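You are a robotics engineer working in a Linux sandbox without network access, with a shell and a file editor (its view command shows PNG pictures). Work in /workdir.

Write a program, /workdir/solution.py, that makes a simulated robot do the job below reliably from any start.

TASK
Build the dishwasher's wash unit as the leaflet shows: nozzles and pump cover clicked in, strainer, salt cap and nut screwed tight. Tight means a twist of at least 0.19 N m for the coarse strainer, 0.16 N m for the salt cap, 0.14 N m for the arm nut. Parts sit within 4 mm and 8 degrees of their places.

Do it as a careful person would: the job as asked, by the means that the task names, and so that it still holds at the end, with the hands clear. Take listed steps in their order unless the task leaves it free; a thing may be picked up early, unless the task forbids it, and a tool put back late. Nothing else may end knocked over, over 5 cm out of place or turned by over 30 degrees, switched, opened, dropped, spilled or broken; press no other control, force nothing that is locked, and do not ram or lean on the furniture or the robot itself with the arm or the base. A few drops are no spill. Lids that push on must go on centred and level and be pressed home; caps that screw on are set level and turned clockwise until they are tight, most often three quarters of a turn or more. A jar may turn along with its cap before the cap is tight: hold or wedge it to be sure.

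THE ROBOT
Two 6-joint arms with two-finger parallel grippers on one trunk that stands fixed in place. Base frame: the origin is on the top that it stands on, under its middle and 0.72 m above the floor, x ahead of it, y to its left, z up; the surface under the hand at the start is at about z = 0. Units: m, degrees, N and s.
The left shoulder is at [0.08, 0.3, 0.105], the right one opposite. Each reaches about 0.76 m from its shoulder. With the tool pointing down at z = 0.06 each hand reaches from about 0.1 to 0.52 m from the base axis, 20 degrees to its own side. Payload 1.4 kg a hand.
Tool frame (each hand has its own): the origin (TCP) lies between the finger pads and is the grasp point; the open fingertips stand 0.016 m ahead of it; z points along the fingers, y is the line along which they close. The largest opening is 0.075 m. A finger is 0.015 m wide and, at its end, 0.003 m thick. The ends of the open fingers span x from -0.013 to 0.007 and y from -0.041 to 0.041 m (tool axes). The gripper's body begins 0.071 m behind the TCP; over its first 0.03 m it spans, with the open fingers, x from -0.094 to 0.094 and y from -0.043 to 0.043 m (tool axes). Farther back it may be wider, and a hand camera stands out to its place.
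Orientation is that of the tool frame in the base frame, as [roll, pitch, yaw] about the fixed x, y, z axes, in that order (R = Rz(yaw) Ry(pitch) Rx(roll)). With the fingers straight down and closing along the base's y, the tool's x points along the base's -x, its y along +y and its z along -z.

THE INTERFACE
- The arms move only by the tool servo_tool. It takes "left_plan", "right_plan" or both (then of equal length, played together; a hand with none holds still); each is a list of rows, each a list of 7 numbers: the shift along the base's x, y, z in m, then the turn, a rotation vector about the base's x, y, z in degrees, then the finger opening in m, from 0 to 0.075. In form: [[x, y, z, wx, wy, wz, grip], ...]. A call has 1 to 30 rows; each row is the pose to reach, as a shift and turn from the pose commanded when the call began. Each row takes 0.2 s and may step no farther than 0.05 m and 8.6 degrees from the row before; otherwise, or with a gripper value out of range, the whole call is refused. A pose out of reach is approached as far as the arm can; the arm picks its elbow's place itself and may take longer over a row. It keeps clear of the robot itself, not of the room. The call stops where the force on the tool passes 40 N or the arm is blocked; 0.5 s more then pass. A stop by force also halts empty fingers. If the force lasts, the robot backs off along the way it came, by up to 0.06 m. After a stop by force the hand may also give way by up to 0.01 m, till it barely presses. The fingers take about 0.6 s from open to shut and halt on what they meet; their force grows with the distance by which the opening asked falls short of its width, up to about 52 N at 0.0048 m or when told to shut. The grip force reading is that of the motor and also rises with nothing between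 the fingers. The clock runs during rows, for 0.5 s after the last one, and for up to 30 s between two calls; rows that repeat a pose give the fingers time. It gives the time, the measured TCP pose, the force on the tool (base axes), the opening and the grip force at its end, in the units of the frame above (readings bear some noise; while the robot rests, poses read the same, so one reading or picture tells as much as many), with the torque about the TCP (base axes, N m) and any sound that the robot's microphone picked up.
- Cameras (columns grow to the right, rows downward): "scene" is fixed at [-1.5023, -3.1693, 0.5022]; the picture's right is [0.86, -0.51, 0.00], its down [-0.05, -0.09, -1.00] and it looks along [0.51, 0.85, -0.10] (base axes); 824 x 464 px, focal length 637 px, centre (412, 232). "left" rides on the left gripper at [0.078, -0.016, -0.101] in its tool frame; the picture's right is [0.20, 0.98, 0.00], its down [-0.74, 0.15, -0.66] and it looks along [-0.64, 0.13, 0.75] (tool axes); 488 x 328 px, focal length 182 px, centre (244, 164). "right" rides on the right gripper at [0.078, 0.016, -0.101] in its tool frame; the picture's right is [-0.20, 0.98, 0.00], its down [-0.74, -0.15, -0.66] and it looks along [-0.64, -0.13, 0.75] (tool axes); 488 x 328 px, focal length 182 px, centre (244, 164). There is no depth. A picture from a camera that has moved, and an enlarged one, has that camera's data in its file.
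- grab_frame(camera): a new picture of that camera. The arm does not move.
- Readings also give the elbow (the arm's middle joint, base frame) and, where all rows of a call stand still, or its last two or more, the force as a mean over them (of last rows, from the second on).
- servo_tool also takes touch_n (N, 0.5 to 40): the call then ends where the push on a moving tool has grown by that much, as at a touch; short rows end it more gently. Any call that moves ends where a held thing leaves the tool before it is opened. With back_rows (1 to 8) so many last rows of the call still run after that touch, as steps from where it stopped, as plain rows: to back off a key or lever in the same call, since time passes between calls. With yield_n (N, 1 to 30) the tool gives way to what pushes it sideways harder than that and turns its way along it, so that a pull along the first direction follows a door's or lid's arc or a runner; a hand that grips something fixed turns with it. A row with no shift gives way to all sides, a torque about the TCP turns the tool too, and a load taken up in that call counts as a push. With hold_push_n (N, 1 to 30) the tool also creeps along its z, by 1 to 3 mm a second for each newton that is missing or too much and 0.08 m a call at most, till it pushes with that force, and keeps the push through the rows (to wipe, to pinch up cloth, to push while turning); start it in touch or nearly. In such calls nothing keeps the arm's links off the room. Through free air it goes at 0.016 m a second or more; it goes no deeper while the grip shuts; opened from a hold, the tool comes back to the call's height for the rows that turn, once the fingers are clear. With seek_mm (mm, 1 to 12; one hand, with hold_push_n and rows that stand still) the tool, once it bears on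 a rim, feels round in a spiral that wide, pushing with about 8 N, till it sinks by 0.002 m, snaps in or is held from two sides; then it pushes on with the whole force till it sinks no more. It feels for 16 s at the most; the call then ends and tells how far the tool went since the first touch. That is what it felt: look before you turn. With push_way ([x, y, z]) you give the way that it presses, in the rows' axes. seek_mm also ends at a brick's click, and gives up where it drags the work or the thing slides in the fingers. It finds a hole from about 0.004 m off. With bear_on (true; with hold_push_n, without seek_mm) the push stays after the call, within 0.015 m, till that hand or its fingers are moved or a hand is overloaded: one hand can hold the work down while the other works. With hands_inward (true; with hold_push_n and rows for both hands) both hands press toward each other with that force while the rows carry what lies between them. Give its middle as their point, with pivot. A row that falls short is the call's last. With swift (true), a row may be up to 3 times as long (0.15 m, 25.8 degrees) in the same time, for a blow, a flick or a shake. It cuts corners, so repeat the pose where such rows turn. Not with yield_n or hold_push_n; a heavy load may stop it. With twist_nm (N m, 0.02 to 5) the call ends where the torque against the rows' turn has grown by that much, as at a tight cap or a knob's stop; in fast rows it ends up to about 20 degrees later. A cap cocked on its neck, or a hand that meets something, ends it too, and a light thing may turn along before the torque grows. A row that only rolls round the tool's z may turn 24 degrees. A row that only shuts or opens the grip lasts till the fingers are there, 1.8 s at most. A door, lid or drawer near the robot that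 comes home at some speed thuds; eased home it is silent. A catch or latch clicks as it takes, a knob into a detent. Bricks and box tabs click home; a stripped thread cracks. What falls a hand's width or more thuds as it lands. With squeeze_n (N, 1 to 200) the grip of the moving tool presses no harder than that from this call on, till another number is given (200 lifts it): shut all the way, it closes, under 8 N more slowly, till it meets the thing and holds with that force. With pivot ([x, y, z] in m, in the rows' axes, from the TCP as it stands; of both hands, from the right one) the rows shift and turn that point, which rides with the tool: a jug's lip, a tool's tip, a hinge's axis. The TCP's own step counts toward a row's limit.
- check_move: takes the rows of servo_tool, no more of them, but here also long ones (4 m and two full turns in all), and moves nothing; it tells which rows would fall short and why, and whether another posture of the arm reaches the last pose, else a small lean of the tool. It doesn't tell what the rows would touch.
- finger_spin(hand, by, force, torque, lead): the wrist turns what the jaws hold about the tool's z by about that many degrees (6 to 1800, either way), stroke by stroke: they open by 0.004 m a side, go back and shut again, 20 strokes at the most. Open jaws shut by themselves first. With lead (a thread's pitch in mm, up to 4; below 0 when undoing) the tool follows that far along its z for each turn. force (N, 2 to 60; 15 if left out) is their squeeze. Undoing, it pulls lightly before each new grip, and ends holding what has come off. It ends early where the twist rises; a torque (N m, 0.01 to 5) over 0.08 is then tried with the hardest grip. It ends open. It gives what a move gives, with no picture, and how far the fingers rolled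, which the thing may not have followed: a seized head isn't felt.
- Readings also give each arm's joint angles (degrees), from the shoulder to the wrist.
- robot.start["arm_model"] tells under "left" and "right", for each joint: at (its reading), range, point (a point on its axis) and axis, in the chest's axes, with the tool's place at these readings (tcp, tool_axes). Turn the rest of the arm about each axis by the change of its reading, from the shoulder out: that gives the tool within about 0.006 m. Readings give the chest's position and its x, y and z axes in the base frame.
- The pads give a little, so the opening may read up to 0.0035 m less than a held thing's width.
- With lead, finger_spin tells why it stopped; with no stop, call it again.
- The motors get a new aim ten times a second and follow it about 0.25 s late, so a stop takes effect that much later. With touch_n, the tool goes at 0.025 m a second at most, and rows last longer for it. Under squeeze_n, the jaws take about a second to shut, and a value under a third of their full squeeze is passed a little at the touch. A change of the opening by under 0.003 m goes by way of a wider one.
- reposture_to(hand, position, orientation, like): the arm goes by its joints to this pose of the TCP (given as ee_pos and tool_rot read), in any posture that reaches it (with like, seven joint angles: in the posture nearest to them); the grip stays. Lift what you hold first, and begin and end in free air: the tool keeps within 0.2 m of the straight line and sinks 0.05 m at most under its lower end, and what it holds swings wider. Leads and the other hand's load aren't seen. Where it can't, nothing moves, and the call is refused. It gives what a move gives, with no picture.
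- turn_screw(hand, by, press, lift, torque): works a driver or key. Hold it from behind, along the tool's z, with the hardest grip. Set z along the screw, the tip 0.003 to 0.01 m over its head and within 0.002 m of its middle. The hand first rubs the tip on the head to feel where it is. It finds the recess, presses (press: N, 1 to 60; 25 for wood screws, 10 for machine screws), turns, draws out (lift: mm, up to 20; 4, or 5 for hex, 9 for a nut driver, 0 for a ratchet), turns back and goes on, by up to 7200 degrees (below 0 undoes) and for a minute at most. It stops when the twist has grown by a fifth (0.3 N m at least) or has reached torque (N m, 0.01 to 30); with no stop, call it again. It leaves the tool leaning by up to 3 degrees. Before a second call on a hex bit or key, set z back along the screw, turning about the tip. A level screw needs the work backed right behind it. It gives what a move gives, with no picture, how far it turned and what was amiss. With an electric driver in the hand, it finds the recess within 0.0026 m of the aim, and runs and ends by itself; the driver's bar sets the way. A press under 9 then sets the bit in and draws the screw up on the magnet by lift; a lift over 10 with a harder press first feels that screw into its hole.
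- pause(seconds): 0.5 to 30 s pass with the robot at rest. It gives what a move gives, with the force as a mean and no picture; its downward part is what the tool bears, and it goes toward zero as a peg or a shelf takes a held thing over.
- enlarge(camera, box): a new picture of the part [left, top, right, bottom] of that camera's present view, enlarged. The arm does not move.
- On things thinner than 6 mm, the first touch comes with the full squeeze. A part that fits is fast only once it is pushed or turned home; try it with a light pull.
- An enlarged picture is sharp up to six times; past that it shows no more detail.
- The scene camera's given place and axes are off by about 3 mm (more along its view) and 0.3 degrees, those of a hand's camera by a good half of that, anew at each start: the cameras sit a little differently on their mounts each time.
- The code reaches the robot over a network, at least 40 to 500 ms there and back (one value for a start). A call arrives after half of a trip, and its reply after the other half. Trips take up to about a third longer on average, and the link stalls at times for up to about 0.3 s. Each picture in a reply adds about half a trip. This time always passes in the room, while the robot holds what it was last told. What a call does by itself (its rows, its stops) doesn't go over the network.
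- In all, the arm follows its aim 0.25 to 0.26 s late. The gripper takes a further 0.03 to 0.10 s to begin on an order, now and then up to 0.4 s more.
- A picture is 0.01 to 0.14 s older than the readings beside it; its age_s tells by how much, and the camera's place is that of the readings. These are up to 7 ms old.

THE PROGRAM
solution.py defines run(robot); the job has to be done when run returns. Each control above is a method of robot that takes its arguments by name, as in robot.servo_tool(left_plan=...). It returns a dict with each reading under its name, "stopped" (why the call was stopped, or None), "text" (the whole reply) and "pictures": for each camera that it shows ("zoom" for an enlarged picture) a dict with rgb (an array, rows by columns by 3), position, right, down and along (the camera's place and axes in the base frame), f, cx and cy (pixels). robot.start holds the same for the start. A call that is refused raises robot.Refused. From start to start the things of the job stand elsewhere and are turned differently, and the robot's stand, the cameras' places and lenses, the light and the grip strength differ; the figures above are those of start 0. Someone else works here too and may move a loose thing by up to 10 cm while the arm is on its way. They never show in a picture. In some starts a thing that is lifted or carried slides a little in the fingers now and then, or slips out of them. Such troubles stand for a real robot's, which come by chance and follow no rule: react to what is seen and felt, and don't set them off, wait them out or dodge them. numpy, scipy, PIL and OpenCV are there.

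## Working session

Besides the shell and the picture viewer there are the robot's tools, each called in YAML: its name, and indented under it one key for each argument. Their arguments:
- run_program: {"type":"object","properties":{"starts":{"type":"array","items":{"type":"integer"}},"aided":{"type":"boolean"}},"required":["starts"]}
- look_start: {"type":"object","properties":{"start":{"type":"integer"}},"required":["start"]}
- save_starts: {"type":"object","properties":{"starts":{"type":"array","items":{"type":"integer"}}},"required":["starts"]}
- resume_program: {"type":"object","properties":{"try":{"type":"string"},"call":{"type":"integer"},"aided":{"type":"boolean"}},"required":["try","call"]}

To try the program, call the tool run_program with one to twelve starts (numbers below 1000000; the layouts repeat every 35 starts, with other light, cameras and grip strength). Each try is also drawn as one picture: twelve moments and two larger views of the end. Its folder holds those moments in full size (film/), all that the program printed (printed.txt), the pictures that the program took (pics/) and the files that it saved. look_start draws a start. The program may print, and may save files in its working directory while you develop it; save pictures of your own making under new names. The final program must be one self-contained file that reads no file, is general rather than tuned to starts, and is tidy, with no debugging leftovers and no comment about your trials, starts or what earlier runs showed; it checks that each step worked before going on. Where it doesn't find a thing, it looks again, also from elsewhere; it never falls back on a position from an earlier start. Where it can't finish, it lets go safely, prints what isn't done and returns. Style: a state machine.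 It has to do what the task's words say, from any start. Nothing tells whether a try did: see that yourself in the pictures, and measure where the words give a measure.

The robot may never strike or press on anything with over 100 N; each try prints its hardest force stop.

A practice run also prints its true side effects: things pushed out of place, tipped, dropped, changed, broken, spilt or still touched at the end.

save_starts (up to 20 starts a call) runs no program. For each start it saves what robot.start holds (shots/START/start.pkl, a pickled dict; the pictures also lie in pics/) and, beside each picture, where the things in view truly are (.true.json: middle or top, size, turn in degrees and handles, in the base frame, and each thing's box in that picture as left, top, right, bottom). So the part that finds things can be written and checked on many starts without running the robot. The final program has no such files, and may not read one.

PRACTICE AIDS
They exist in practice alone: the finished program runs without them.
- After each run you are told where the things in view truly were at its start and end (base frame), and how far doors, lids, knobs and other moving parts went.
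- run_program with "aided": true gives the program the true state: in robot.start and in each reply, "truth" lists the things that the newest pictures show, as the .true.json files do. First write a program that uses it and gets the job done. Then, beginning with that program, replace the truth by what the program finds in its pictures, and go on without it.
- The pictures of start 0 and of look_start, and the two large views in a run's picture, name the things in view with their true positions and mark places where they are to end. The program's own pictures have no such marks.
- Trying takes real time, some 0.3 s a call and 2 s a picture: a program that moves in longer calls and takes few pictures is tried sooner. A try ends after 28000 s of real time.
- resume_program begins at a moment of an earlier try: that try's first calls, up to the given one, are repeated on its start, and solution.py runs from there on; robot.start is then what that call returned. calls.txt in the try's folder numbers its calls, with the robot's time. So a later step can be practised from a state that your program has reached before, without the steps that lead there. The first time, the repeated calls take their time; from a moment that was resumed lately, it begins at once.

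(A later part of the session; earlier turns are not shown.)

```bash
cd /workdir; cat src/f_hand.py; grep -n "Kind(" -A2 src/c_shapes.py | head -80
```

```text
# ---------------------------------------------------------------- the hands

CLEAR_SIGHT = unit(np.array([0, -.49, 1]))  # in the camera's frame, away from the fingers
SAFE_HEIGHT = 165.


class Trouble(Exception):
    """A step did not go as meant."""


class Astray(Trouble):
    """The plate is not where it was."""


class OutOfReach(Trouble):
    """The robot would not let an arm take a pose."""


class Link:
    """The robot, its newest readings and whether it has heard a click."""

    def __init__(self, robot):
        self.robot, self.readings, self.clicked = robot, robot.start, False
        self.calls, self.pictures, self.truth = 0, [], {}  #dbg

    def call(self, name, **arguments):
        try:
            reply = getattr(self.robot, name)(**arguments)
        except self.robot.Refused as refusal:
            raise Trouble(f'{name} was refused: {refusal}')
        if 'left_ee_pos' in reply:
            self.readings = reply
        self.clicked |= bool(re.search(r'heard:.*(snap|click)', reply['text']))
        watch(self, name, arguments, reply)  #dbg
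        return reply


class Hand:
    def __init__(self, name, link, calibration):
        self.name, self.link, self.calibration = name, link, calibration
        self.jaws = FULL_OPENING
        self.load, self.held = None, None
        self.wood = USUAL_WOOD
        self.ordered = self.read_pose  # the soft arm stands off this pose by what pushes on it
        self.setbacks = []  # tool poses at which something went wrong

    def reading(self, what):
        return self.link.readings[f'{self.name}_{what}']

    @property
    def read_pose(self):
        R = Rotation.from_euler('xyz', self.reading('tool_rot'), degrees=True).as_matrix()
        return pose(1e3 * np.array(self.reading('ee_pos')), R)

    @property
    def q(self):
        return solve(pose(-BASE[self.name]) @ self.read_pose)

    @property
    def tool(self):
        return self.calibration.tool(self.name, self.q)

    @property
    def opening(self):
        return 1e3 * self.reading('opening')

    @property
    def push(self):
        """The upward force on the tool."""
        return self.link.readings.get(f'{self.name}_mean force', self.reading('wrist_force'))[2]

    @property
    def carried(self):
        """The pose of what it holds."""
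        return self.tool @ self.held

    @property
    def dropped(self):
        return self.load is not None and self.opening < self.load.kind.width / 2

    def mind_load(self):
        if self.dropped:
            raise Trouble(f'the {self.load.kind.name} slipped out')

    def grips(self, kind):
        return self.jaws == 0 and -5 < self.opening - kind.width < 2.5

    def balls(self, opening=None):
        if self.load is None:
            return hand_balls(self.name, self.opening if opening is None else opening)
        return np.vstack([hand_balls(self.name, self.load.kind.width), load_balls(self.load.kind, self.held)])

    def as_read(self, poses):
        q = self.calibration.joints(self.name, np.array(poses))
        if np.isnan(q).any():
            raise Trouble('a pose is out of reach')
        return pose(BASE[self.name]) @ chain(q)[2]

    def rows(self, poses, origin, opening):
        shifts, turns = (poses[:, :3, 3] - origin[:3, 3]) / 1e3, turn_of(poses[:, :3, :3] @ origin[:3, :3].T)
        for before, vector in zip(turns, turns[1:]):
            if norm(vector - before) > 180:
                vector -= 360 * unit(vector)
        return {self.name + '_plan': np.c_[shifts, turns, np.full(len(poses), opening / 1e3)].tolist()}

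    def follow(self, poses, step=46., hold=0, slackly=False, **options):
        """Runs through tool poses in rows no longer than step; whether a stop that was asked for ended it.

        It starts from where the tool is and so keeps up any push; slackly, from where the tool was sent.
        """
        origin = self.ordered if slackly else self.read_pose
        path, turn_step = [origin], 17 if options.get('swift') else 8.2
        for T in self.as_read(poses):
            last = path[-1]
            count = max(norm(T[:3, 3] - last[:3, 3]) / step, norm(turn_of(T[:3, :3] @ last[:3, :3].T)) / turn_step)
            path += list(between(last, T, max(1, int(np.ceil(count)))))
        path, stopped = np.array(path[1:] + path[-1:] * hold), None
        while len(path) and not stopped:
            reply = self.link.call('servo_tool', **self.rows(path[:30], origin, self.jaws), **options)
            stopped, end, path = reply['stopped'], path[:30][-1], path[30:]
            turned = turn(turn_of(end[:3, :3] @ origin[:3, :3].T @ self.ordered[:3, :3]))
            self.ordered, origin = pose((self.ordered + end - origin)[:3, 3], turned), end
            if stopped or 'out of reach' in reply['text']:
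                self.ordered = origin = self.read_pose
                if not stopped and len(path):
                    stopped = 'stopped short of a pose that the arm cannot take'
            strained(self)  #dbg
        if stopped and 'left the tool' in stopped:
            self.link.call('pause', seconds=1)
        self.mind_load()
        if stopped and 'amount asked' not in stopped:
            raise Trouble(f'the {self.name} hand was {stopped}')
        return bool(stopped)

    def settle(self, T, within=.7, tries=3):
        """Nudges the free tool till it stands at T."""
        for _ in range(tries):
            if norm((T - self.tool)[:2, 3]) > within or abs((T - self.tool)[2, 3]) > 2 * within:
                self.follow([T])
                log('  settle', (self.tool - T)[:3, 3])  #dbg

    def relax(self, T=None):
        """Takes back all push, and rests at T or where it is."""
        self.follow([self.tool if T is None else T], step=15, hold=1, slackly=True)

    def shut(self, squeeze):
        self.jaws = 0
        self.follow([self.tool], squeeze_n=squeeze)

    def open(self, opening):
        self.jaws, self.load = opening, None
        self.relax()

    def allowed(self, poses, opening):
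        """Whether the robot would let the arm take these poses, coming from where it is."""
        way = self.sweep(self.tool, poses[0])
        way = np.concatenate([way[::len(way) // 20 + 2], poses])
        text = self.link.call('check_move', **self.rows(self.as_read(way), self.ordered, opening))['text']
        short = re.search(r'fall short:([^(]*)', text)
        if short: log('not allowed', len(way), text[:200])  #dbg
        return not short or max(map(int, re.findall(r'\d+', short[1])), default=0) <= len(way) - len(poses)

    def snap(self, point=None, size=None):
        """A picture; with a point, an enlarged one that spans `size` round it."""
        if point is None:
            reply = self.link.call('grab_frame', camera=self.name)
        else:
            Q = place(inv(self.calibration.camera(self.name, self.q)), point)
            depth = max(Q[2], 1)
            span = np.clip(size * FOCAL * norm(Q) / depth ** 2, 55, FRAME[1]) * FRAME / FRAME[1]
            corner = np.clip(FRAME / 2 + FOCAL * Q[:2] / depth - span / 2, 0, FRAME - span)
            reply = self.link.call('enlarge', camera=self.name, box=np.r_[corner, corner + span].astype(int).tolist())
        self.mind_load()
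        picture = Picture(next(iter(reply['pictures'].values())), self.name, self.opening, self.calibration)
        if point is None:
            self.wood = wood_shade(picture, self.wood)
        picture.wood = self.wood
        keep(self.link, picture)  #dbg
        return picture

    def lookout(self, inward, radius, z):
        """The steepest tool pose at a place given by the arm's swing toward the other arm, radius and height."""
        point = BASE[self.name] + rot(2, -inward if self.name == 'left' else inward) @ [radius, 0, z]
        poses = aimed(self.name, point, np.arange(4, 60, 2.))
        return poses[np.argmax(slack(self.calibration.joints(self.name, poses)) > 4)]

    def watching(self, point, distance, elevation, yaw):
        """A tool pose, over everything on the table, that shows a point well; None if there is none."""
        R = rot(2, yaw) @ aimed(self.name, point, np.arange(-30, 80, 2.))[:, :3, :3]
        sight = R @ MOUNT[self.name][:3, :3] @ CLEAR_SIGHT
        poses = pose(point - distance * sight - R @ MOUNT[self.name][:3, 3], R)
        fit = (slack(self.calibration.joints(self.name, poses)) > 3) & (poses[:, 2, 3] > SAFE_HEIGHT)
        fit &= norm((poses[:, :3, 3] - BASE[self.name])[:, :2]) > 150
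        return poses[fit][abs(angle(-sight[fit], UP) + elevation - 90).argmin()] if fit.any() else None

    def raised(self, T, z, radius=0):
        """T taken up to a height and out to a radius, leaning outward as far as the reach needs."""
        offset = (T[:3, 3] - BASE[self.name]) * [1, 1, 0]
        way = unit(offset) * max(0, radius - norm(offset)) + UP * max(0, z - T[2, 3])
        leans = np.arange(0, 60, 3.)[:, None] * np.cross(unit(offset), UP)
        poses = pose(T[:3, 3] + way, turn(leans) @ T[:3, :3])
        free = slack(self.calibration.joints(self.name, poses))
        return poses[np.argmax(free >= 3)] if way.any() and free.max() >= 3 else T

    def sweep(self, A, B):
        """Poses from A to B with all joints turning evenly, about a row apart."""
        qa, qb = self.calibration.joints(self.name, np.array([A, B]))
        if np.isnan(qa + qb).any():
            raise Trouble('a pose is out of reach')
        fine = self.calibration.tool(self.name, np.linspace(qa, qb, 80))
        steps = twist_of(inv(fine[:-1]) @ fine[1:])
        rows = np.r_[0, np.cumsum(np.maximum(norm(steps[:, :3]) / 42, norm(steps[:, 3:]) / 7.6))]
        t = np.interp(np.linspace(0, rows[-1], int(rows[-1]) + 2)[1:], rows, np.linspace(0, 1, 80))
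        return self.calibration.tool(self.name, qa + t[:, None] * (qb - qa))

    def route(self, goal, room, opening=None):
        """The best way to a pose: up, across and down again."""
        start, balls = self.tool, self.balls(opening)
        wide, options = balls + [0, 0, 0, 10, 0], []
        heights = [0] + [z for z in range(70, 260, 30) if z > min(start[2, 3], goal[2, 3])]
        close = min(norm((T[:3, 3] - BASE[self.name])[:2]) for T in (start, goal)) < 220
        for z, radius in [(z, radius) for z in heights for radius in (0, 180, 250)[:1 + 2 * close]]:
            A, B = self.raised(start, z, radius), self.raised(goal, z, radius)
            across = self.sweep(A, B)
            dense = np.concatenate([between(P, Q, 3) for P, Q in zip([A, *across], across)])
            ends = np.concatenate([between(start, A, 8), between(B, goal, 8)])
            away = np.minimum(norm(dense[:, :3, 3] - start[:3, 3]), norm(dense[:, :3, 3] - goal[:3, 3])) > 25
            cost = room.cost(self.name, np.concatenate([ends, dense[~away]]), balls, -10).max()
            cost += room.cost(self.name, dense[away], wide, -10).max(initial=0) + z / 250
            options.append((cost, ([] if A is start else [A]) + list(across) + ([] if B is goal else [goal])))
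        return min(options, key=lambda option: option[0])

    def travel(self, goal, room, opening=None):
        cost, path = self.route(goal, room, opening)
        if cost > 6: log('travel', self.name, 'cost %.1f' % cost, 'top %.0f' % max(T[2, 3] for T in path))  #dbg
        if opening is not None:
            self.jaws = opening
        self.follow(path, hold=1, slackly=True)
        if norm((goal - self.tool)[:3, 3]) > 6:
            log('arrived off', (self.tool - goal)[:3, 3], self.reading('wrist_force'))  #dbg
            if norm(np.array(self.reading('wrist_force'))) > 8:
                self.relax()
                raise Trouble(f'the {self.name} hand met something on its way')
            self.ordered = self.read_pose


190:SLEEVE = Kind('mesh sleeve', 'mesh', 39.9, 27.6,
191-              [Lathe([(24.2, 0), (27.5, 0), (27.5, 5.8), (27.6, 33.5), (27.6, 39.9), (25.2, 39.9), (24.2, 38.9),
192-                      (24.2, 0)], count=60, smooth=(7,))], 55, 30, 10, FILTER, 33, DECK, two_ended=True)
193:IMPELLER = Kind('pump impeller', 'yellow', 27, 17,
194-                [Lathe([(0, 0), (17, 0), (17, 3), (0, 3)]),
195-                 Lathe([(6.5, 11), (6.5, 26), (5.5, 27), (0, 27)], smooth=(0,))], 13, 22, 7, PUMP, 37, DECK)
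196:CHECK_VALVE = Kind('check valve', 'red', 29, 12,
197-                   [Lathe([(0, 0), (3, 0), (3.9, 1), (3.9, 12), (12, 12), (12, 15.1), (6, 15.1), (6, 28.3), (5.2, 29),
198-                           (0, 29)], smooth=(2, 8))], 12, 25, 6, VALVE, 35.1, 23.8)
199:SALT_CAP = Kind('salt cap', 'green', 21, 26,
200-                [Lathe([(0, 17), (22.5, 17), (22.5, 0), (25.85, 0), (26, 19), (24, 21), (0, 21)], count=60, smooth=(1,))],
201-                52, 13, 8, SALT, 35.6, DECK, torque=.16, pitch=3, turns=2, low_grip=8)
202:STRAINER = Kind('coarse strainer', 'black', 58.6, 29,
203-                [Lathe([(0, 0), (22.3, 0), (23.6, 1.5), (23.6, 39), (29, 39), (29, 43), (0, 43)], count=60,
204-                       smooth=(2,))], 58, 41, 6, FILTER, 62.2, 24.2, torque=.19, pitch=4, turns=.9)
205:COVER = Kind('pump cover', 'white', 34, 27,
206-             [Lathe([(0, 30), (24.2, 30), (24.2, 0), (27, 0), (27, 31), (24.5, 34), (0, 34)], count=60, smooth=(1,))],
207-             54, 22, 10, PUMP, 32.6, DECK, clicks=True, low_grip=12)
208:PILLAR = Kind('arm pillar', 'jet', 62.3, 13.9, tube(13.9, 8.4, 62.3, 1),
209-              27.5, 48, 10, SPINDLE, 123, DECK, two_ended=True)
210:RING = Kind('bearing ring', 'white', 8, 17, tube(17, 8.5, 8, 1), 33.5, 4.5, 5, SPINDLE, 123, 84.4, two_ended=True)
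211:WASH_ARM = Kind('wash arm', 'grey', 14, 24,
212-                [Slab(ARM_OUTLINE, 0, 14, skin=1.5), bore(0, 0, 8.3, 14, 14, 32)]
213-                + [bore(x, 0, 4.1, 14, 14, 16) for x in SPRAY_HOLES + DRIVE_HOLES], 48, 7, 7, SPINDLE, 123, 92.3)
214:WASHER = Kind('thrust washer', 'yellow', 3.4, 16, tube(16, 8.5, 3.4, .8),
215-              31.5, 1.7, 4, SPINDLE, 123, 106.3, drop=5, two_ended=True)
216:NUT = Kind('arm nut', 'black', 21.6, 17,
217-           [Lathe([(0, 14), (8.3, 14), (8.3, 0), (17.1, 0), (17.1, 14.5), (16, 18.6), (7.3, 21.5), (0, 21.6)],
218-                  smooth=(1, 6))],
--
220:SPRAY, DRIVE = (Kind(name, colour, 22, 7.5, nozzle(dot), 15, 19, 5, None, 106.3, 98.9, clicks=True, low_grip=12,
221-                     aim=(-.5, 0, 0))
222-                for name, colour, dot in (('spray nozzle', 'blue', 1.6), ('drive nozzle', 'orange', 2.8)))
```

```bash
cd /workdir; sed -n 135,189p src/c_shapes.py; sed -n 218,255p src/c_shapes.py; cat dev/lg; ls runs | tail -5
```

```text
PLATE_BLOCKS = [(0, 0, 110, 63, 25, 0, DECK), (*FILTER, 0, 0, 31.6, 0, 33), (*PUMP, 0, 0, 23.8, 0, 35),
                (*VALVE, 0, 0, 12, 0, 35), (*SALT, 0, 0, 22, 0, 35.6), (*SPINDLE, 0, 0, 8, 0, 123)]
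ARM_REST_BLOCKS = [(0, 0, 63, 30, 0, 0, 12)]
LEAFLET_BLOCKS = [(96, 0, 88 - .36 * z, 212, 0, 0, z + 45) for z in range(0, 250, 45)]  # from the middle of its foot
NOZZLE_BOARD_BLOCKS = [(0, 0, 95, 125, 0, 0, 8), (0, 20, 75, 12, 0, 0, 16), (0, -65, 80, 42, 0, 0, 20)]
SUMP_BOARD_BLOCKS = [(0, 0, 105, 125, 0, 0, 8), (72, -88, 16, 16, 0, 0, 24)]
ARM_OUTLINE = [(180, 8), (172, 14.3), (30, 24), (-30, 24), (-172, 14.3), (-180, 8)]
ARM_OUTLINE += [(-x, -y) for x, y in ARM_OUTLINE]
SPRAY_HOLES, DRIVE_HOLES = (48, -48, 86, -86, 124, -124), (162, -162)


@dataclass(eq=False)
class Kind:
    name: str
    colour: str
    height: float
    radius: float
    shapes: list
    width: float        # between the pads
    grip_at: float      # height of the grasp on the axis
    depth: float        # of the grasp from the fingertips
    seat: tuple         # on the plate; None for the wash arm's holes
    mouth: float        # height of its foot when it meets its seat
    home: float         # height of its foot when it is home
    drop: float = 0.    # how far over home it is let go
    clicks: bool = False
    torque: float = 0.  # least twist that counts as tight, N m
    pitch: float = 0.
    turns: float = 0.   # from the start of its thread till it is tight
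    low_grip: float = None  # height of a grasp from its foot's side
    two_ended: bool = False
    aim: tuple = (0, 0, 0)  # in the tool's frame: makes up for its seeming farther from the camera than it is

    @property
    def middle(self):
        return UP * self.height / 2

    @property
    def size(self):
        return max(self.height, 2 * self.radius)

    @property
    def fastens(self):
        return self.clicks or self.torque > 0

    @property
    def gape(self):
        """How far the fingers open for it."""
        return min(self.width + 16, 75)

    def rise(self, axis):
        """Half its height when its axis points this way."""
        return abs(axis[2]) * self.height / 2 + norm(axis[:2]) * self.radius


                  smooth=(1, 6))],
           34, 11, 7, SPINDLE, 123, 110.6, torque=.14, pitch=2, turns=6.1, low_grip=7)
SPRAY, DRIVE = (Kind(name, colour, 22, 7.5, nozzle(dot), 15, 19, 5, None, 106.3, 98.9, clicks=True, low_grip=12,
                     aim=(-.5, 0, 0))
                for name, colour, dot in (('spray nozzle', 'blue', 1.6), ('drive nozzle', 'orange', 2.8)))
HOLES = {SPRAY: SPRAY_HOLES, DRIVE: DRIVE_HOLES}
LEAFLET = [SLEEVE, IMPELLER, CHECK_VALVE, SALT_CAP, STRAINER, COVER, PILLAR, RING, WASH_ARM, WASHER, NUT,
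           *[SPRAY] * 6, *[DRIVE] * 2]
SMALL_KINDS = [kind for kind in dict.fromkeys(LEAFLET) if kind is not WASH_ARM]


@dataclass(eq=False)
class Part:
    kind: Kind
    pose: np.ndarray
    trust: float = 1.
    eye: np.ndarray = None  # from where it was seen

    @property
    def middle(self):
        return place(self.pose, self.kind.middle)

    def pieces(self):
        return pieces(self.kind.shapes, self.pose)

    def overlaps(self, other):
        return norm(self.middle - other.middle) < .8 * (self.kind.radius + other.kind.radius)

    def blocks(self):
        kind, T = self.kind, self.pose
        if kind is WASH_ARM:
            return blocks(T, [(0, 0, 60, 24, 0, 0, 14), (0, 0, 165, 3, 15, 0, 14)])
        axis = T[:3, 2]
        rise = kind.rise(axis)
        length = max(0, norm(axis[:2]) * kind.height / 2 - (1 - abs(axis[2])) * kind.radius / 2)
        return blocks(pose(self.middle, rot(2, bearing(axis))), [(0, 0, length, 0, kind.radius, -rise, rise)])


#!/bin/bash
# lg RUN from to [exclude-regex]
awk -F'|' -v a=$2 -v b=$3 '$1+0>=a && $1+0<=b' /workdir/runs/$1*/log.txt | grep -v -E "${4:-inspect|settle|==|^[0-9|]* sight }" | cut -c1-${W:-170}
036_start11
037_start2
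037_start7
038_start11
039_start11
```

```bash
cd /workdir; grep -n -E "==|close|shut|recheck|near|lower|press|eased|check|load|BACK|heard|sight" runs/039*/log.txt | awk -F: '{ $1=""; print }' | grep -v -E "== (NEXT|PLAN|APPROACH|CARRY|LINE_UP|RELEASE|CHECK|INSERT|GRIP|PRESS)" | tail -95 | cut -c1-170
```

```text
 706|1229 close [ 0.8 -0.9 -0.1] F 0.29
 710|1238 close [ 1.3 -0.9  0.3] F -0.49
 714|1246 close [ 1.5 -0.6 -0.2] F -0.18
 718|1254 close [ 0.7 -0.9  0.4] F 0.14
 722|1262 close [ 0.9 -0.4  0.1] F -0.03
 726|1271 close [ 0.7 -0.6  0.1] F -0.14
 730|1279 close [ 1.5 -0.8  0.6] F -0.48
 734|1288 close [ 1.2 -1.1 -0.6] F -0.18
 738|1298 close [ 1.7 -0.2 -0.7] F 0.43
 743|1309 close [ 0.3 -0.2 -0.4] F 1.10
 747|1318 eased 0.08
 749|1322 close [ 1.   0.5 -0.3] F 0.05
 754|1329 eased 0.19
 759|1332 check arm nut 0.64 [ 0.5  1.1 -0.5] tilt 1.1 TRUE [279. -41. 121.] y-107 t0
 763|1348 recheck 0.70 [ 1.9 -5.  -3.2] tilt 0 TRUE [159. -49.  11.] y43 t0
 766|1353 close [-0.1  0.3 -1.8] F 0.30
 767|1355 shut 13.50 37.80
 774|1361 sight [ 37.  -50.5 -78. ]
 776|1365 near [-0.4 -0.1] 109.76 F 0.10
 777|1366 lower 100.30 [ 0.4 -0.3] 100.94 F 1.90 
 778|1368 press [ 0.3 -1. ] 99.45 F 3.80
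 779|1370 press [ 0.8 -0.7] 98.41 F 6.90
 780|1372 press [ 1.5 -0.8] 97.34 F 9.20
 781|1373 press [ 2.1 -1.6] 96.19 F 13.40
 782|1375 press [ 2.9 -1.9] 95.55 F 14.90
 783|1377 BACK OFF spray nozzle 1 118.70 -0.20
 786|1377 sight [ 36.6 -52.5 -76.9]
 788|1382 near [-0.1 -0.1] 108.49 F 0.20
 789|1383 lower 100.30 [-0.1  0.3] 101.20 F 1.40 
 790|1385 press [ 0.4 -0.1] 99.61 F 5.00
 791|1386 press [ 0.9 -0.7] 98.52 F 7.70
 792|1388 press [ 1.7 -1.5] 97.53 F 9.90
 793|1390 press [ 2.4 -1.8] 96.76 F 13.90
 794|1391 press [ 2.8 -2.3] 95.79 F 15.70
 795|1394 BACK OFF spray nozzle 2 118.87 -0.30
 798|1394 sight [ 35.8 -49.9 -78.9]
 799|1397 near [ 0.5 -0.2] 108.99 F -0.20
 800|1399 lower 100.30 [ 0.6 -0.8] 101.60 F 1.00 
 801|1401 press [-0.  -1.3] 99.04 F 2.50
 802|1402 press [ 0.6 -1.2] 97.41 F 4.90
 803|1404 press [ 1.  -1.4] 95.01 F 7.20
 804|1406 press [ 1.4 -1.2] 93.00 F 9.90
 805|1407 press [ 2.  -1.2] 91.80 F 12.70
 806|1409 press [ 1.9 -1.6] 90.73 F 16.60
 807|1412 BACK OFF spray nozzle 3 108.50 -5.30
 813|1416 check spray nozzle 0.73 [ 0.3 -0.6  2.4] tilt 0.9 TRUE [285.  83. 112.] y56 t1
 813|1416 TROUBLE check failed spray nozzle 0.73 [ 0.3 -0.6  2.4] 0.85
 816|1430 recheck 0.71 [-0.8 -3.6 -0.7] tilt 0 TRUE [ 149. -152.   11.] y19 t0
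 818|1434 close [ 0.2  0.8 -1.3] F -0.70
 819|1436 shut 13.40 37.50
 826|1443 sight [ 48.2 -52.4 -70.2]
 828|1447 near [-0.2  0.4] 109.11 F -0.10
 829|1449 lower 100.30 [ 0.2 -0.8] 102.77 F 0.90 
 830|1450 press [ 0.3 -1.1] 100.40 F 3.30
 831|1452 press [ 1.  -0.9] 99.21 F 4.10
 832|1454 press [ 1.4 -1.2] 97.21 F 7.40
 833|1455  # servo_tool  heard  snap
 833|1455 press [ 1.6 -1.2] 93.24 F 8.70
 834|1457 eased [ 1.3 -0.9] 99.07 F -1.40
 839|1460 check spray nozzle 0.78 [ 0.8 -0.9 -1. ] tilt 1.6 TRUE [284.  46. 109.] y47 t1
 842|1469 recheck 0.62 [ 3.6  0.1 -1.7] tilt 0 TRUE [286.  84. 112.] y56 t1
 844|1473 close [ 0.1  0.6 -1.9] F 0.70
 845|1475 shut 13.20 38.20
 846|1476 press [ 0.4 -0.6] 93.91 F 1.90
 847|1478 press [ 1.2 -0.3] 92.29 F 4.90
 848|1480 press [ 1.2 -0.9] 91.21 F 7.00
 849|1481 press [ 2.2 -0.8] 89.15 F 9.40
 850|1483 press [ 2.1 -1.5] 88.05 F 12.90
 851|1484 press [ 2.1 -1.9] 87.10 F 16.70
 852|1488 BACK OFF spray nozzle 1 105.97 -6.90
 858|1492 check spray nozzle 0.68 [ 0.4 -0.5  2.2] tilt 0.6 TRUE [288.  83. 113.] y55 t1
 858|1492 TROUBLE check failed spray nozzle 0.68 [ 0.4 -0.5  2.2] 0.64
 861|1501 recheck 0.64 [ 0.7 -0.5 -0.5] tilt 0 TRUE [288.  83. 113.] y55 t1
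 863|1505 close [ 0.2 -0.  -1.4] F 0.90
 864|1507 shut 13.50 37.30
 865|1508 press [-0.1 -0.2] 95.68 F 2.50
 866|1510 press [ 0.1 -0.8] 94.47 F 5.30
 867|1512 press [ 1.4 -0.3] 93.15 F 6.90
 868|1513  # servo_tool  heard  snap
 868|1513 press [ 1.7 -0.7] 88.80 F 8.70
 869|1515 eased [0.9 0.1] 99.64 F 0.40
 874|1518 check spray nozzle 0.66 [-0.2  0.1 -0.4] tilt 1.9 TRUE [291.  84. 109.] y55 t4
 878|1530 recheck 0.63 [-2.7  2.6  1.8] tilt 0 TRUE [ 516. -341.   11.] y-54 t0
 881|1535 close [-0.3  0.1 -0.8] F 0.60
 882|1537 shut 13.60 37.70
 889|1544 sight [ 64.9  55.6 -51.8]
 892|1549 near [-0.4 -0.1] 108.53 F 0.60
 893|1551 lower 100.30 [1.1 0.3] 102.93 F 1.60 
 894|1552 press [ 1.8 -0.1] 100.74 F 5.00
 895|1554 press [2.6 0.6] 99.02 F 6.70
 896|1556 press [4.  0.7] 96.16 F 6.50
 897|1557  # servo_tool  heard  snap
 897|1557 press [4.8 0.7] 93.77 F 9.40
 898|1559 eased [ 3.6 -0.3] 99.27 F -0.50
 903|1562 check spray nozzle 0.71 [ 1.   0.9 -1.1] tilt 1.1 TRUE [ 273. -127.  109.] y15 t2
```

```bash
cd /workdir; for r in 035_start11 037_start2 037_start7; do grep -E "== GRIP" -A4 runs/$r/log.txt | grep -E "close|settle" | awk '{$1="";print}' | tr '\n' ';' | sed 's/F [-0-9.]*//g; s/  */ /g' | cut -c1-1100; echo; done; sed -n 120,134p src/c_shapes.py; grep -n "def nozzle" -A6 src/c_shapes.py; W=150 dev/lg 039 760 800 "settle|==" | grep -E "plan|load|seat|carry"
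```

```text
 close [-0.5 -0.1 0.2] ; settle [-1.2 0.7 -0.5]; settle [-0.7 0.3 -0.6]; settle [-0.4 -0.3 -0.2]; close [-0.4 -0.3 -0.2] ; settle [-0. 0.3 0.3]; close [-0. 0.3 0.3] ; settle [-0. 0.8 -0.7]; close [ 0.6 -0.3 1.2] ; close [ 0.2 -0.5 0.4] ; settle [ 0.5 0.6 -0.5]; close [ 0.3 -0.1 0.4] ; settle [ 0.4 -0.1 0.3]; close [ 0.2 -0.4 0.9] ; settle [-0.1 0.6 -0.6]; close [0.7 0.5 1.3] ; settle [ 0.4 -0.6 -0.4]; settle [ 0. 0.2 -0.2]; close [ 0. 0.2 -0.2] ; close [0.1 0.4 0.8] ; close [-0.5 -0.5 0.7] ; close [-0. -0.1 0.7] ; close [-0.1 -0. 0.2] ; settle [-0.2 -0.5 -1.2]; close [ 0.3 -0.5 0.5] ; settle [-0.2 0.4 0.1]; settle [-0.2 -0.5 -1.6]; close [-0.2 -0.5 -1.6] ; settle [ 0.6 0.1 -1.2]; close [ 0.6 0.1 -1.2] ; close [-0.3 -0.1 0.4] ; settle [-0.1 0.3 -0.5]; close [-0.1 0.3 -0.5] ; settle [-1. 0.4 -1.5]; settle [ 0. -0.1 -1.4]; settle [-1. -0.3 -1.8]; close [-1. -0.3 -1.8] ; settle [-1.2 -0.2 0.2]; settle [-1.2 0.8 -0.9]; settle [-0.2 -0. -1.5]; close [-0.2 -0. -1.5] ; settle [-0.9 -0.9 0.1]; close [-0.9 -0.9 0.1] ; settle [-0.9 -0.2 -0.5]; settle [-0.1 0.5 -0.9]; close [-0.1 0.5 -0.9] ;



            for x, y, yaw, a, b, r, low, high in rows]


# ---------------------------------------------------------------- the kit

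DECK = 22.4
FILTER, PUMP, VALVE, SALT, SPINDLE = (-82, -40), (-75, 48), (75, 48), (82, -40), (0, 0)
PLATE = [Slab(rounded(134.7, 87.7, 25), 0, 20, levels=[20]),
         Slab(rounded(130.8, 84.2, 22.7), 20, DECK, levels=[DECK]),
         Lathe([(31.6, DECK), (31.6, 33), (29.6, 33), (28.4, 31.8), (28.4, DECK)], FILTER, 56, smooth=(2,)),
         Lathe([(23.8, DECK), (23.8, 32.6), (20.5, 32.6), (20.5, DECK)], PUMP, 44),
         Lathe([(2.45, DECK), (2.45, 36), (0, 37)], PUMP, 8, smooth=(1,)),
         Lathe([(12, DECK), (12, 35.1), (5.5, 35.1), (4.3, 33.9), (4.3, DECK)], VALVE, 24, smooth=(2,)),
         Lathe([(22, DECK), (22, 35.6), (17, 35.6), (17, DECK)], SALT, 40),
         Lathe([(7.9, DECK), (7.9, 121.3), (6.2, 123), (0, 123)], count=16)]
105:def nozzle(dot):
106-    return [Lathe([(0, 0), (3.4, 0), (3.9, .8), (3.9, 7.4), (7.5, 7.4), (7.53, 18.55), (5.05, 21.8), (dot, 21.85),
107-                   (0, 21.85)], count=30, smooth=(2,))]
108-
109-
110-def blocks(T, rows):
111-    """Obstacles that stand on the table, each from (x, y, half length, half width, rounding, low, high)."""
770|1356 carry cost 2.9 heading 30.00 90.00
773|1361 seat 0.89 [-0.7  0.2 -0.4] yaw -1.4
785|1377 seat 0.87 [-1.2 -1.  -0.7] yaw -1.1
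797|1394 seat 0.85 [-1.6 -0.8 -1. ] yaw -1.0grep: runs/037_start2/log.txt: No such file or directory
grep: runs/037_start7/log.txt: No such file or directory
```

```bash
cd /workdir; cat src/h_bench.py
```

```text
# ---------------------------------------------------------------- the workbench

LOW, HIGH = (170, 175), (245, 245)  # radius and height of the hand for a view; the first view is its parking place
VIEWS = {'left': [(-12, *HIGH), (-12, *LOW), (30, *LOW), (80, *LOW), (70, 200, 245), (25, *HIGH)],
         'right': [(-30, *HIGH), (-65, *LOW), (-15, *LOW), (30, *LOW), (80, *LOW), (15, *HIGH)]}
PLATE_VIEWS = [(360, 50, 0), (300, 70, 0), (310, 65, 35), (310, 65, -35)]
BOARDS = [(SUMP_BOARD, SUMP_BOARD_BLOCKS, (SLEEVE, IMPELLER, CHECK_VALVE, SALT_CAP, STRAINER, COVER, PILLAR)),
          (NOZZLE_BOARD, NOZZLE_BOARD_BLOCKS, (RING, WASHER, NUT, SPRAY, DRIVE))]
ROBOT_FEET = [(0, 0, 0, 0, 56, 0, 85)] + [(x, y, *row) for x, y, _ in BASE.values()
                                          for row in ((38, 102, 0, 0, 10), (0, 0, 40, 0, 120))]
UNSEEN_TABLE = [(400, 0, 300, 800, 0, 0, 125)]
SURE, LIKELY = .55, .33


class Bench:
    """The two hands, what stands on the table and what is built, and the looking that tells it."""

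    def __init__(self, robot):
        self.link, self.calibration = Link(robot), Calibration()
        self.hands = [Hand(name, self.link, self.calibration) for name in HANDS]
        self.loose, self.built, self.arm_yaw = [], [], 0.
        self.boards, self.backdrop, self.patch = np.zeros((0, 8)), np.zeros((0, 8)), None

    def seat(self, kind, hole=0):
        spun = pose(R=rot(2, self.arm_yaw if kind is WASH_ARM or kind in HOLES else 0))
        return self.calibration.plate() @ spun @ pose([*(kind.seat or (hole, 0)), kind.home])

    def fitted(self):
        return [Part(kind, self.seat(kind, hole)) for kind, hole in self.built]

    def free_holes(self, kind):
        return [hole for hole in HOLES.get(kind, [0]) if (kind, hole) not in self.built]

    def missing(self, kind):
        known = [built for built, _ in self.built] + [part.kind for part in self.loose]
        return LEAFLET.count(kind) - known.count(kind)

    def floor(self, point):
        """The height of what a part at this point would lie on."""
        flats = np.vstack([self.boards, blocks(self.calibration.plate(), PLATE_BLOCKS[:1])])
        return flats[sideways(point, flats) < 0, 7].max(initial=0)

    def obstacles(self, without=()):
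        """All that stands on the table, but for the parts or the built kinds named."""
        parts = [part for part in self.loose if part not in without]
        parts += [part for part in self.fitted() if part.kind not in without]
        return np.vstack([blocks(np.eye(4), ROBOT_BLOCKS), blocks(self.calibration.plate(), PLATE_BLOCKS),
                          self.boards, self.backdrop, *[part.blocks() for part in parts]])

    def room(self, hand, *without):
        if self.patch is None:
            return Room(self.calibration, blocks(np.eye(4), ROBOT_BLOCKS + UNSEEN_TABLE), box(2e3, 2e3))
        other, = [other for other in self.hands if other is not hand]
        parked = self.parking(other)
        body = [blocks(pose(place(parked, point)), [(0, 0, 0, 0, radius, -rise, rise)])
                for point, radius, rise in (((0, 0, -10), 45, 28), ((0, 0, -120), 100, 70))]
        obstacles = np.vstack([self.obstacles((hand.load, *without)), *body])
        return Room(self.calibration, obstacles, self.patch, hand.setbacks)

    def widen_patch(self):
        rows = np.vstack([blocks(np.eye(4), ROBOT_BLOCKS), blocks(self.calibration.plate(), PLATE_BLOCKS), self.boards,
                          *[part.blocks() for part in self.loose]])
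        corners = [row[:2] + box(*(row[3:5] + row[5])) @ rot(2, -row[2])[:2, :2] for row in rows]
        self.patch = np.vstack(corners + ([] if self.patch is None else [self.patch]))

    def parking(self, hand):
        return hand.lookout(*VIEWS[hand.name][0])

    def park(self, hand):
        if norm((self.parking(hand) - hand.tool)[:3, 3]) > 25:
            hand.travel(self.parking(hand), self.room(hand), None if hand.load else FULL_OPENING)

    def make_way(self, hand):
        for other in self.hands:
            if other is not hand:
                self.park(other)

    def best_allowed(self, hand, poses, above, costs, opening):
        """The index of the cheapest tool pose that the robot would let a hand come down to from above."""
        self.make_way(hand)
        limit = min(costs.min() + 25, UNFIT)
        for _ in range(25):
            k = np.unravel_index(costs.argmin(), costs.shape)
            if costs[k] >= limit:
                break
            if hand.allowed([above[k], poses[k], pose(-3 * UP) @ poses[k]], opening):
                return k
            hand.setbacks.append(poses[k])
            costs = costs + shunning(poses, poses[k])
            costs[k] = UNFIT
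        raise OutOfReach(f'the {hand.name} hand cannot get there')

    def go(self, hand, goal, opening=None):
        """Takes a hand to a pose, with the other one parked."""
        self.make_way(hand)
        moved = twist_of(inv(hand.tool) @ goal)
        if norm(moved[:3]) > 3 or norm(moved[3:]) > 1 or opening not in (None, hand.jaws):
            hand.travel(goal, self.room(hand), opening)

    def view_from(self, hand, goal):
        self.go(hand, goal, None if hand.load else FULL_OPENING)
        picture = hand.snap()
        picture.aim = goal
        if hand.load:
            picture.cover(pieces(hand.load.kind.shapes, picture.tool @ hand.held))
        return picture

    def cover_known(self, picture):
        """Masks the known things; once work has begun, a part may lie on the plate's deck."""
        plate = self.calibration.plate()
        deck = [] if self.patch is None else [place(plate, PLATE[1].corners[1::2])]
        solids = [solid for part in self.fitted() + self.loose for solid in part.pieces()]
        picture.cover(pieces(PLATE[:2], plate), but=deck)
        picture.cover(solids + pieces(PLATE[2:], plate) + prisms(blocks(np.eye(4), ROBOT_FEET)))

    def cover_nearer(self, picture, part):
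        """Masks the known things that may stand before a part."""
        eye, middle = picture.pose[:3, 3], part.middle
        solids = [solid for other in self.fitted() + self.loose if other is not part for solid in other.pieces()]
        picture.cover([solid for solid in solids + pieces(PLATE, self.calibration.plate())
                       if solid[:, 2].min() > middle[2] + part.kind.size
                       or solid[:, 2].max() > middle[2] and norm(solid.mean(0) - eye) < norm(middle - eye)])

    # -- the plate

    def find_plate(self, hands):
        """Looks for the plate as if its place were unknown."""
        for view in (30, *LOW), (25, *HIGH), (80, *LOW), (55, 200, 245):
            for hand in hands:
                picture = self.view_from(hand, hand.lookout(*view))
                T, found = find_plate(picture)
                log('plate', hand.name, view, found, T[:3, 3], bearing(T[:, 0]))  #dbg
                if found > (.5 if self.built else .62):
                    self.calibration.put_plate(T, (40, 40, 10))
                    self.calibration.saw_plate(hand.name, picture.q, inv(picture.pose) @ T)
                    return
        raise Trouble('the sump plate is not to be found')

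    def sight_plate(self, picture):
        """Refines the calibration by a whole picture of the plate; whether the plate was there."""
        covariance = self.calibration.spread(picture.hand, picture.q) + spread((1, 1, 1, .2, .2, .2))
        T, _ = fit([picture], PLATE, self.calibration.plate(), covariance)
        T, found = fit([picture], PLATE, T, spread((3, 3, 3, 1, 1, 1)))
        log('sight', picture.hand, found, twist_of(inv(self.calibration.plate()) @ T))  #dbg
        if found > .6:
            self.calibration.saw_plate(picture.hand, picture.q, inv(picture.pose) @ T)
        return found > .6

    def calibrate(self, hand):
        """Views the plate from several sides; the pictures that showed it."""
        middle, shown = self.calibration.plate()[:3, 3] + UP * DECK, []
        for view in PLATE_VIEWS:
            goal = hand.watching(middle, *view)
            if goal is not None:
                picture = self.view_from(hand, goal)
                if not shown:
                    T, found = find_plate(picture)
                    if found > .62:
                        self.calibration.saw_plate(hand.name, picture.q, inv(picture.pose) @ T)
                        shown.append(picture)
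                elif self.sight_plate(picture):
                    shown.append(picture)
        return shown

    # -- loose parts

    def inspect(self, hand, point, kinds, depth):
        """Enlarges a spot; the part of these kinds that it most likely shows."""
        zoom = hand.snap(point, 1.3 * max(kind.size for kind in kinds) + 25)
        self.cover_known(zoom)
        floor = self.floor(point) if self.patch is not None else 6
        finds = [identify(zoom, kind, point, floor, depth) for kind in kinds]
        zoom.asked = [(part.kind.name, point, part.pose, part.trust) for part in finds]  #dbg
        return max(finds, key=lambda part: part.trust)

    def best_views(self, pictures, point):
        """The pictures that show a point, the nearest and clearest first."""
        def remoteness(picture):
            Q = place(inv(picture.pose), point + np.array([(*corner, 0) for corner in box(20, 20)]))
            return norm(Q).mean() * (3 - 2 * picture.shows(Q).mean()) / unit(picture.pose[:3, 3] - point)[2] ** .3
        return sorted(pictures, key=remoteness)

    def vacant(self, part):
        """Whether a part could be there, with the leaflet and the other parts where they are."""
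        return (sideways(part.middle, self.backdrop) > 0).all() and not any(map(part.overlaps, self.loose))

    def visits(self, pictures, kind, doubtful):
        """The likeliest places for the missing parts of a kind, each with a picture not yet used for it."""
        options = []
        for point, votes in candidates(pictures, kind):
            guess = Part(kind, pose(point - kind.middle))
            trusts = [part.trust for asked, part in doubtful if asked.kind is kind and asked.overlaps(guess)]
            if self.vacant(guess):
                picture = self.best_views(pictures, point)[len(trusts) % len(pictures)]
                options.append((votes * np.prod([min(1.5 * trust, .7) for trust in trusts]), picture, guess))
        return [option[1:] for option in sorted(options, key=lambda option: -option[0])[:self.missing(kind)]]

    def gather(self, pictures, kinds, depth=4, rounds=6):
        """Inspects the likeliest places in the pictures till no part of the kinds is missing."""
        doubtful = []
        for _ in range(rounds):
            for picture in pictures if any(map(self.missing, kinds)) else ():
                self.cover_known(picture)
            visits = [visit for kind in filter(self.missing, kinds) for visit in self.visits(pictures, kind, doubtful)]
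            for picture, guess in sorted(visits, key=lambda visit: -pictures.index(visit[0])):
                if self.missing(guess.kind) and self.vacant(guess):
                    hand = self.hands[HANDS.index(picture.hand)]
                    self.go(hand, picture.aim, FULL_OPENING)
                    hand.wood = picture.wood
                    alike = next((group for group in LOOKALIKES if guess.kind in group), [guess.kind])
                    part = self.inspect(hand, guess.middle, list(filter(self.missing, alike)), depth)
                    log('inspect', guess.kind.name, guess.middle, part.kind.name, part.trust, part.middle, angle(part.pose[:3, 2], UP))  #dbg
                    if part.trust > SURE and self.vacant(part):
                        self.loose.append(part)
                    else:
                        doubtful.append((guess, part))
        for _, part in sorted(doubtful, key=lambda entry: -entry[1].trust):
            if part.trust > LIKELY and self.missing(part.kind) and self.vacant(part):
                self.loose.append(part)

    def ground(self, part):
        """Slides a part along its line of sight till it lies on what is under it."""
        axis = part.pose[:3, 2]
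        downhill = unit(axis * axis[2] - UP) * part.kind.radius * (norm(axis[:2]) > .15)
        for _ in range(2):
            sight = part.middle - part.eye
            gap = part.middle[2] - part.kind.rise(axis) - self.floor(part.middle + downhill)
            part.pose = pose(-sight * gap / sight[2]) @ part.pose

    def look_round(self):
        return [self.view_from(hand, hand.lookout(*view))
                for hand in self.hands[::-1] for view in VIEWS[hand.name][::-1]]

    def survey(self, pictures):
        """Finds all the loose parts anew; the first time also the wash arm's rest, the leaflet and the boards."""
        self.loose = [hand.load for hand in self.hands if hand.load]
        for picture in pictures:
            picture.relocate()
            self.cover_known(picture)
        if self.missing(WASH_ARM):
            T, found = find_wash_arm(pictures)
            log('arm', found, T[:3, 3], bearing(T[:, 0]))  #dbg
            if found > .6:
                self.loose.append(Part(WASH_ARM, T, found))
            if found > .6 and not len(self.backdrop):
                self.boards = np.vstack([self.boards, blocks(pose(T[:3, 3] * [1, 1, 0], T[:3, :3]), ARM_REST_BLOCKS)])
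                self.backdrop = blocks(find_leaflet(pictures, T), LEAFLET_BLOCKS)
                log('leaflet', self.backdrop[0, :3] - [*T[:2, 3], 0])  #dbg
        self.gather(pictures, SMALL_KINDS, 10)
        for shapes, rows, kinds in BOARDS if self.patch is None else ():
            near = [part.middle for part in self.loose if part.kind in kinds]
            T, found = find_board(pictures, shapes, np.median(near, 0)) if near else (None, 0)
            log('board', found, T[:3, 3], bearing(T[:, 0]))  #dbg
            if found > .4:
                self.boards = np.vstack([self.boards, blocks(pose(T[:3, 3] * [1, 1, 0], T[:3, :3]), rows)])
        for part in self.loose:
            if part.kind is not WASH_ARM:
                self.ground(part)
        self.widen_patch()

    def search_near(self, hand, point, kind):
        """Looks for a part of this kind round the place where it was last."""
        pictures, known, way = [], list(self.loose), (point - BASE[hand.name]) * [1, 1, 0]
        spot = BASE[hand.name] + unit(way) * np.clip(norm(way), 270, 560)
        for view in (300, 75, 0), (300, 70, 50), (300, 70, -50), (340, 55, 0):
            goal = hand.watching(spot, *view)
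            if goal is not None and self.missing(kind):
                pictures.append(self.view_from(hand, goal))
                if kind is WASH_ARM:
                    self.cover_known(pictures[-1])
                    T, found = find_wash_arm(pictures)
                    self.loose += [Part(kind, T, found)] * int(found > .6)
                elif len(pictures) > 1:
                    self.gather(pictures, [kind], rounds=2)
        for part in self.loose:
            if part not in known and kind is not WASH_ARM:
                self.ground(part)
        self.widen_patch()

    # -- close looks

    def recheck(self, hand, part):
        """A loose part as it looks from the hand over it."""
        kind = part.kind
        zoom = hand.snap(part.middle, 200 if kind is WASH_ARM else 1.3 * kind.size + 25)
        self.cover_nearer(zoom, part)
        if kind is WASH_ARM:
            return Part(kind, *fit([hand.snap(), zoom], kind.shapes, part.pose, spread((5, 4, 2, 1.5, 1, 1.5))))
        seen = appraise(zoom, kind, part.pose, (3, 3, 2.5, 4, 4, .1))
        if seen.trust < SURE or kind in HOLES:
            anew = identify(zoom, kind, part.middle, self.floor(part.middle))
            seen = anew if anew.trust > seen.trust + .03 else seen
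        if angle(seen.pose[:3, 2], UP) < 5:
            upright = about(seen.middle, swing(seen.pose[:3, 2], UP)) @ seen.pose
            seen = appraise(zoom, kind, upright, (2, 2, 1.5, .3, .3, .1), coarse=False)
        return seen

    def look_at_load(self, hand):
        """Measures how a part lies in the fingers, where it may have slid."""
        kind = hand.load.kind
        pictures = [hand.snap(place(hand.carried, kind.middle), 200 if kind is WASH_ARM else 1.3 * kind.size + 14)]
        pictures += [hand.snap()] if kind is WASH_ARM else []
        guess, pinch = pictures[0].tool @ hand.held, place(inv(hand.held), TIP + kind.depth * FINGER_WAY)
        fits = [fit(pictures, kind.shapes, guess, spread(sigmas, pinch))
                for sigmas in ((1.2, .8, 1.2, 1.2, 1.5, .5), (4, 1, 4, 2, 9, .5))]
        T, found = fits[int(fits[1][1] > fits[0][1] + .05)]
        log('held', fits[0][1], fits[1][1], twist_of(pose(-pinch) @ inv(guess) @ T @ pose(pinch)))  #dbg
        hand.held = inv(pictures[0].tool) @ T
        return found

    def sight_arm(self, pictures):
        """The fitted wash arm's pose in whole or enlarged pictures, however it has spun, and the trust in it."""
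        T, covariance = self.seat(WASH_ARM), spread((2, 2, 2, .6, .6, 3))
        fits = [fit(pictures, WASH_ARM.shapes, T, covariance)]
        if fits[0][1] < .55:
            fits += [fit(pictures, WASH_ARM.shapes, guess, covariance) for guess in spun(T, np.arange(-88, 89, 8))]
        T, found = max(fits, key=lambda entry: entry[1] * len(pictures[0].edges(WASH_ARM.shapes, entry[0])[0]) ** .15)
        if found > .45:
            self.arm_yaw += wrap(bearing(T[:, 0]) - bearing(self.seat(WASH_ARM)[:, 0]))
        return T, found

    def sight_seat(self, hand, part, hole):
        """The pose of a part's seat as it looks from the hand over it."""
        kind = part.kind
        over = UP * (kind.mouth - kind.home)
        pictures = [hand.snap(), hand.snap(place(self.seat(kind, hole), over), 90)]
        hiding = [other for other in self.fitted() if kind.seat or other.kind is not WASH_ARM]
        hiding.append(Part(kind, hand.carried) if hand.load else part)
        for picture in pictures:
            picture.cover([solid for other in hiding for solid in other.pieces()])
        if kind.seat:
            covariance = self.calibration.spread(hand.name, pictures[0].q) + spread((2, 2, 1.5, .3, .3, .4))
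            T, found = fit(pictures, PLATE, self.calibration.plate(), covariance)
            log('plate', found, twist_of(inv(self.calibration.plate()) @ T))  #dbg
            seen = inv(pictures[0].pose) @ T
            if found > .6:
                self.calibration.saw_plate(hand.name, pictures[0].q, seen, 2)
            for picture in pictures:
                picture.relocate()
            shapes, known, T = PLATE, self.calibration.plate(), pictures[0].pose @ seen
        else:
            T, _ = self.sight_arm(pictures)
            shapes, known = WASH_ARM.shapes, self.seat(WASH_ARM)
        seat = self.seat(kind, hole)
        mouth = place(inv(known) @ seat, over)
        T, found = fit(pictures, shapes, T, spread((2, 2, 2, .4, .4, .5), mouth), False, (6, 4, 3, 2, 2))
        offset = place(T, mouth) - place(known, mouth)
        log('seat', found, offset, 'yaw %.1f' % self.arm_yaw)  #dbg
        if found < .4 or norm(offset) > 12:
            raise Astray(f'the seat of the {kind.name} is not where it was')
        return pose(offset) @ seat

    def sight_seated(self, hand, part, hole, rise=0.):
        """A part's seat, and the part as it is seen on it: at the rise expected, or else clearly somewhere higher."""
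        kind, seat = part.kind, self.sight_seat(hand, part, hole)
        zoom = hand.snap(place(seat, kind.middle + rise * UP), 200 if kind is WASH_ARM else 1.3 * kind.size + 25)
        local = seat @ inv(self.seat(kind, hole))
        zoom.screens = [(shape, local @ self.calibration.plate()) for shape in PLATE[2:]]
        zoom.screens += [(shape, local @ other.pose) for other in self.fitted() for shape in other.kind.shapes[:1]]
        guess = pose(seat[:3, 3], rot(2, bearing(part.pose[:, 0])))
        T, found = fit([zoom], kind.shapes, pose(rise * UP) @ guess, spread((.7, .7, 2, 1.5, 1.5, 2), kind.middle))
        if found < .55:
            covariance = spread((1, 1, 3, 5, 5, 2), kind.middle)
            higher = [fit([zoom], kind.shapes, pose(z * UP) @ guess, covariance)
                      for z in np.arange(5, min(kind.mouth - kind.home + 6, 45), 5)]
            T, found = max([(T, found)] + [(T, found - .12) for T, found in higher], key=lambda entry: entry[1])
        return seat, Part(kind, T, found, zoom.pose[:3, 3])
```

```bash
cd /workdir; W=130 dev/lg 039 760 900 "==" | grep -E "plan |held|settle|close" | head -40; ls runs/037_start2 runs/039*/ | head -30
```

```text
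766|1353   settle [-0.1  0.3 -1.8]
766|1353 close [-0.1  0.3 -1.8] F 0.30
769|1356 held 0.88 0.88 [-0.7  0.2  2.4 -0.2  0.5  0. ]
774|1361 held 0.84 0.85 [-0.2 -0.   0.2 -0.1  0.2  0. ]
776|1365   settle [-0.4 -0.   1. ]
786|1377 held 0.86 0.86 [ 0.  -0.   0.   0.1  0.1  0. ]
788|1382   settle [-0.1 -0.2 -0.3]
798|1394 held 0.86 0.86 [ 0.  0. -0.  0.  0. -0.]
813|1416 plan spray nozzle left cost 0.6 lean 20 hole -86 rest None at [ 149. -152.   11.]
818|1434 close [ 0.2  0.8 -1.3] F -0.70
821|1438 held 0.89 0.89 [ 1.3  0.1  0.4  0.1 -0.1  0. ]
826|1443 held 0.82 0.83 [ 0.1  0.  -0.1 -0.1  0.1  0. ]
828|1447   settle [-0.2  0.4  0.3]
839|1460 plan spray nozzle left cost 0.7 lean 15 hole -124 rest None at [282.5  80.  111.1]
844|1473 close [ 0.1  0.6 -1.9] F 0.70
858|1492 plan spray nozzle left cost 0.7 lean 15 hole -124 rest None at [286.8  81.2 111.2]
863|1505 close [ 0.2 -0.  -1.4] F 0.90
874|1518 plan spray nozzle right cost 1.6 lean 35 hole 86 rest None at [ 520.3 -344.5   11. ]
881|1535   settle [-0.3  0.1 -0.8]
881|1535 close [-0.3  0.1 -0.8] F 0.60
884|1539 held 0.85 0.85 [ 0.1 -0.7  1.   0.3  0.4 -0. ]
889|1544 held 0.91 0.90 [ 0.4 -0.1 -0.2  0.1  0.6  0. ]
891|1548   settle [-0.1  0.9  0.5]
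892|1549   settle [-0.5 -0.1 -0.3]
runs/037_start2:
calls.txt
film
film.png
fr.pkl
pics
printed.txt
solution.py

runs/039_start11/:
calls.txt
film
film.png
log.txt
pics
pics.pkl
printed.txt
solution.py
states.pkl
```

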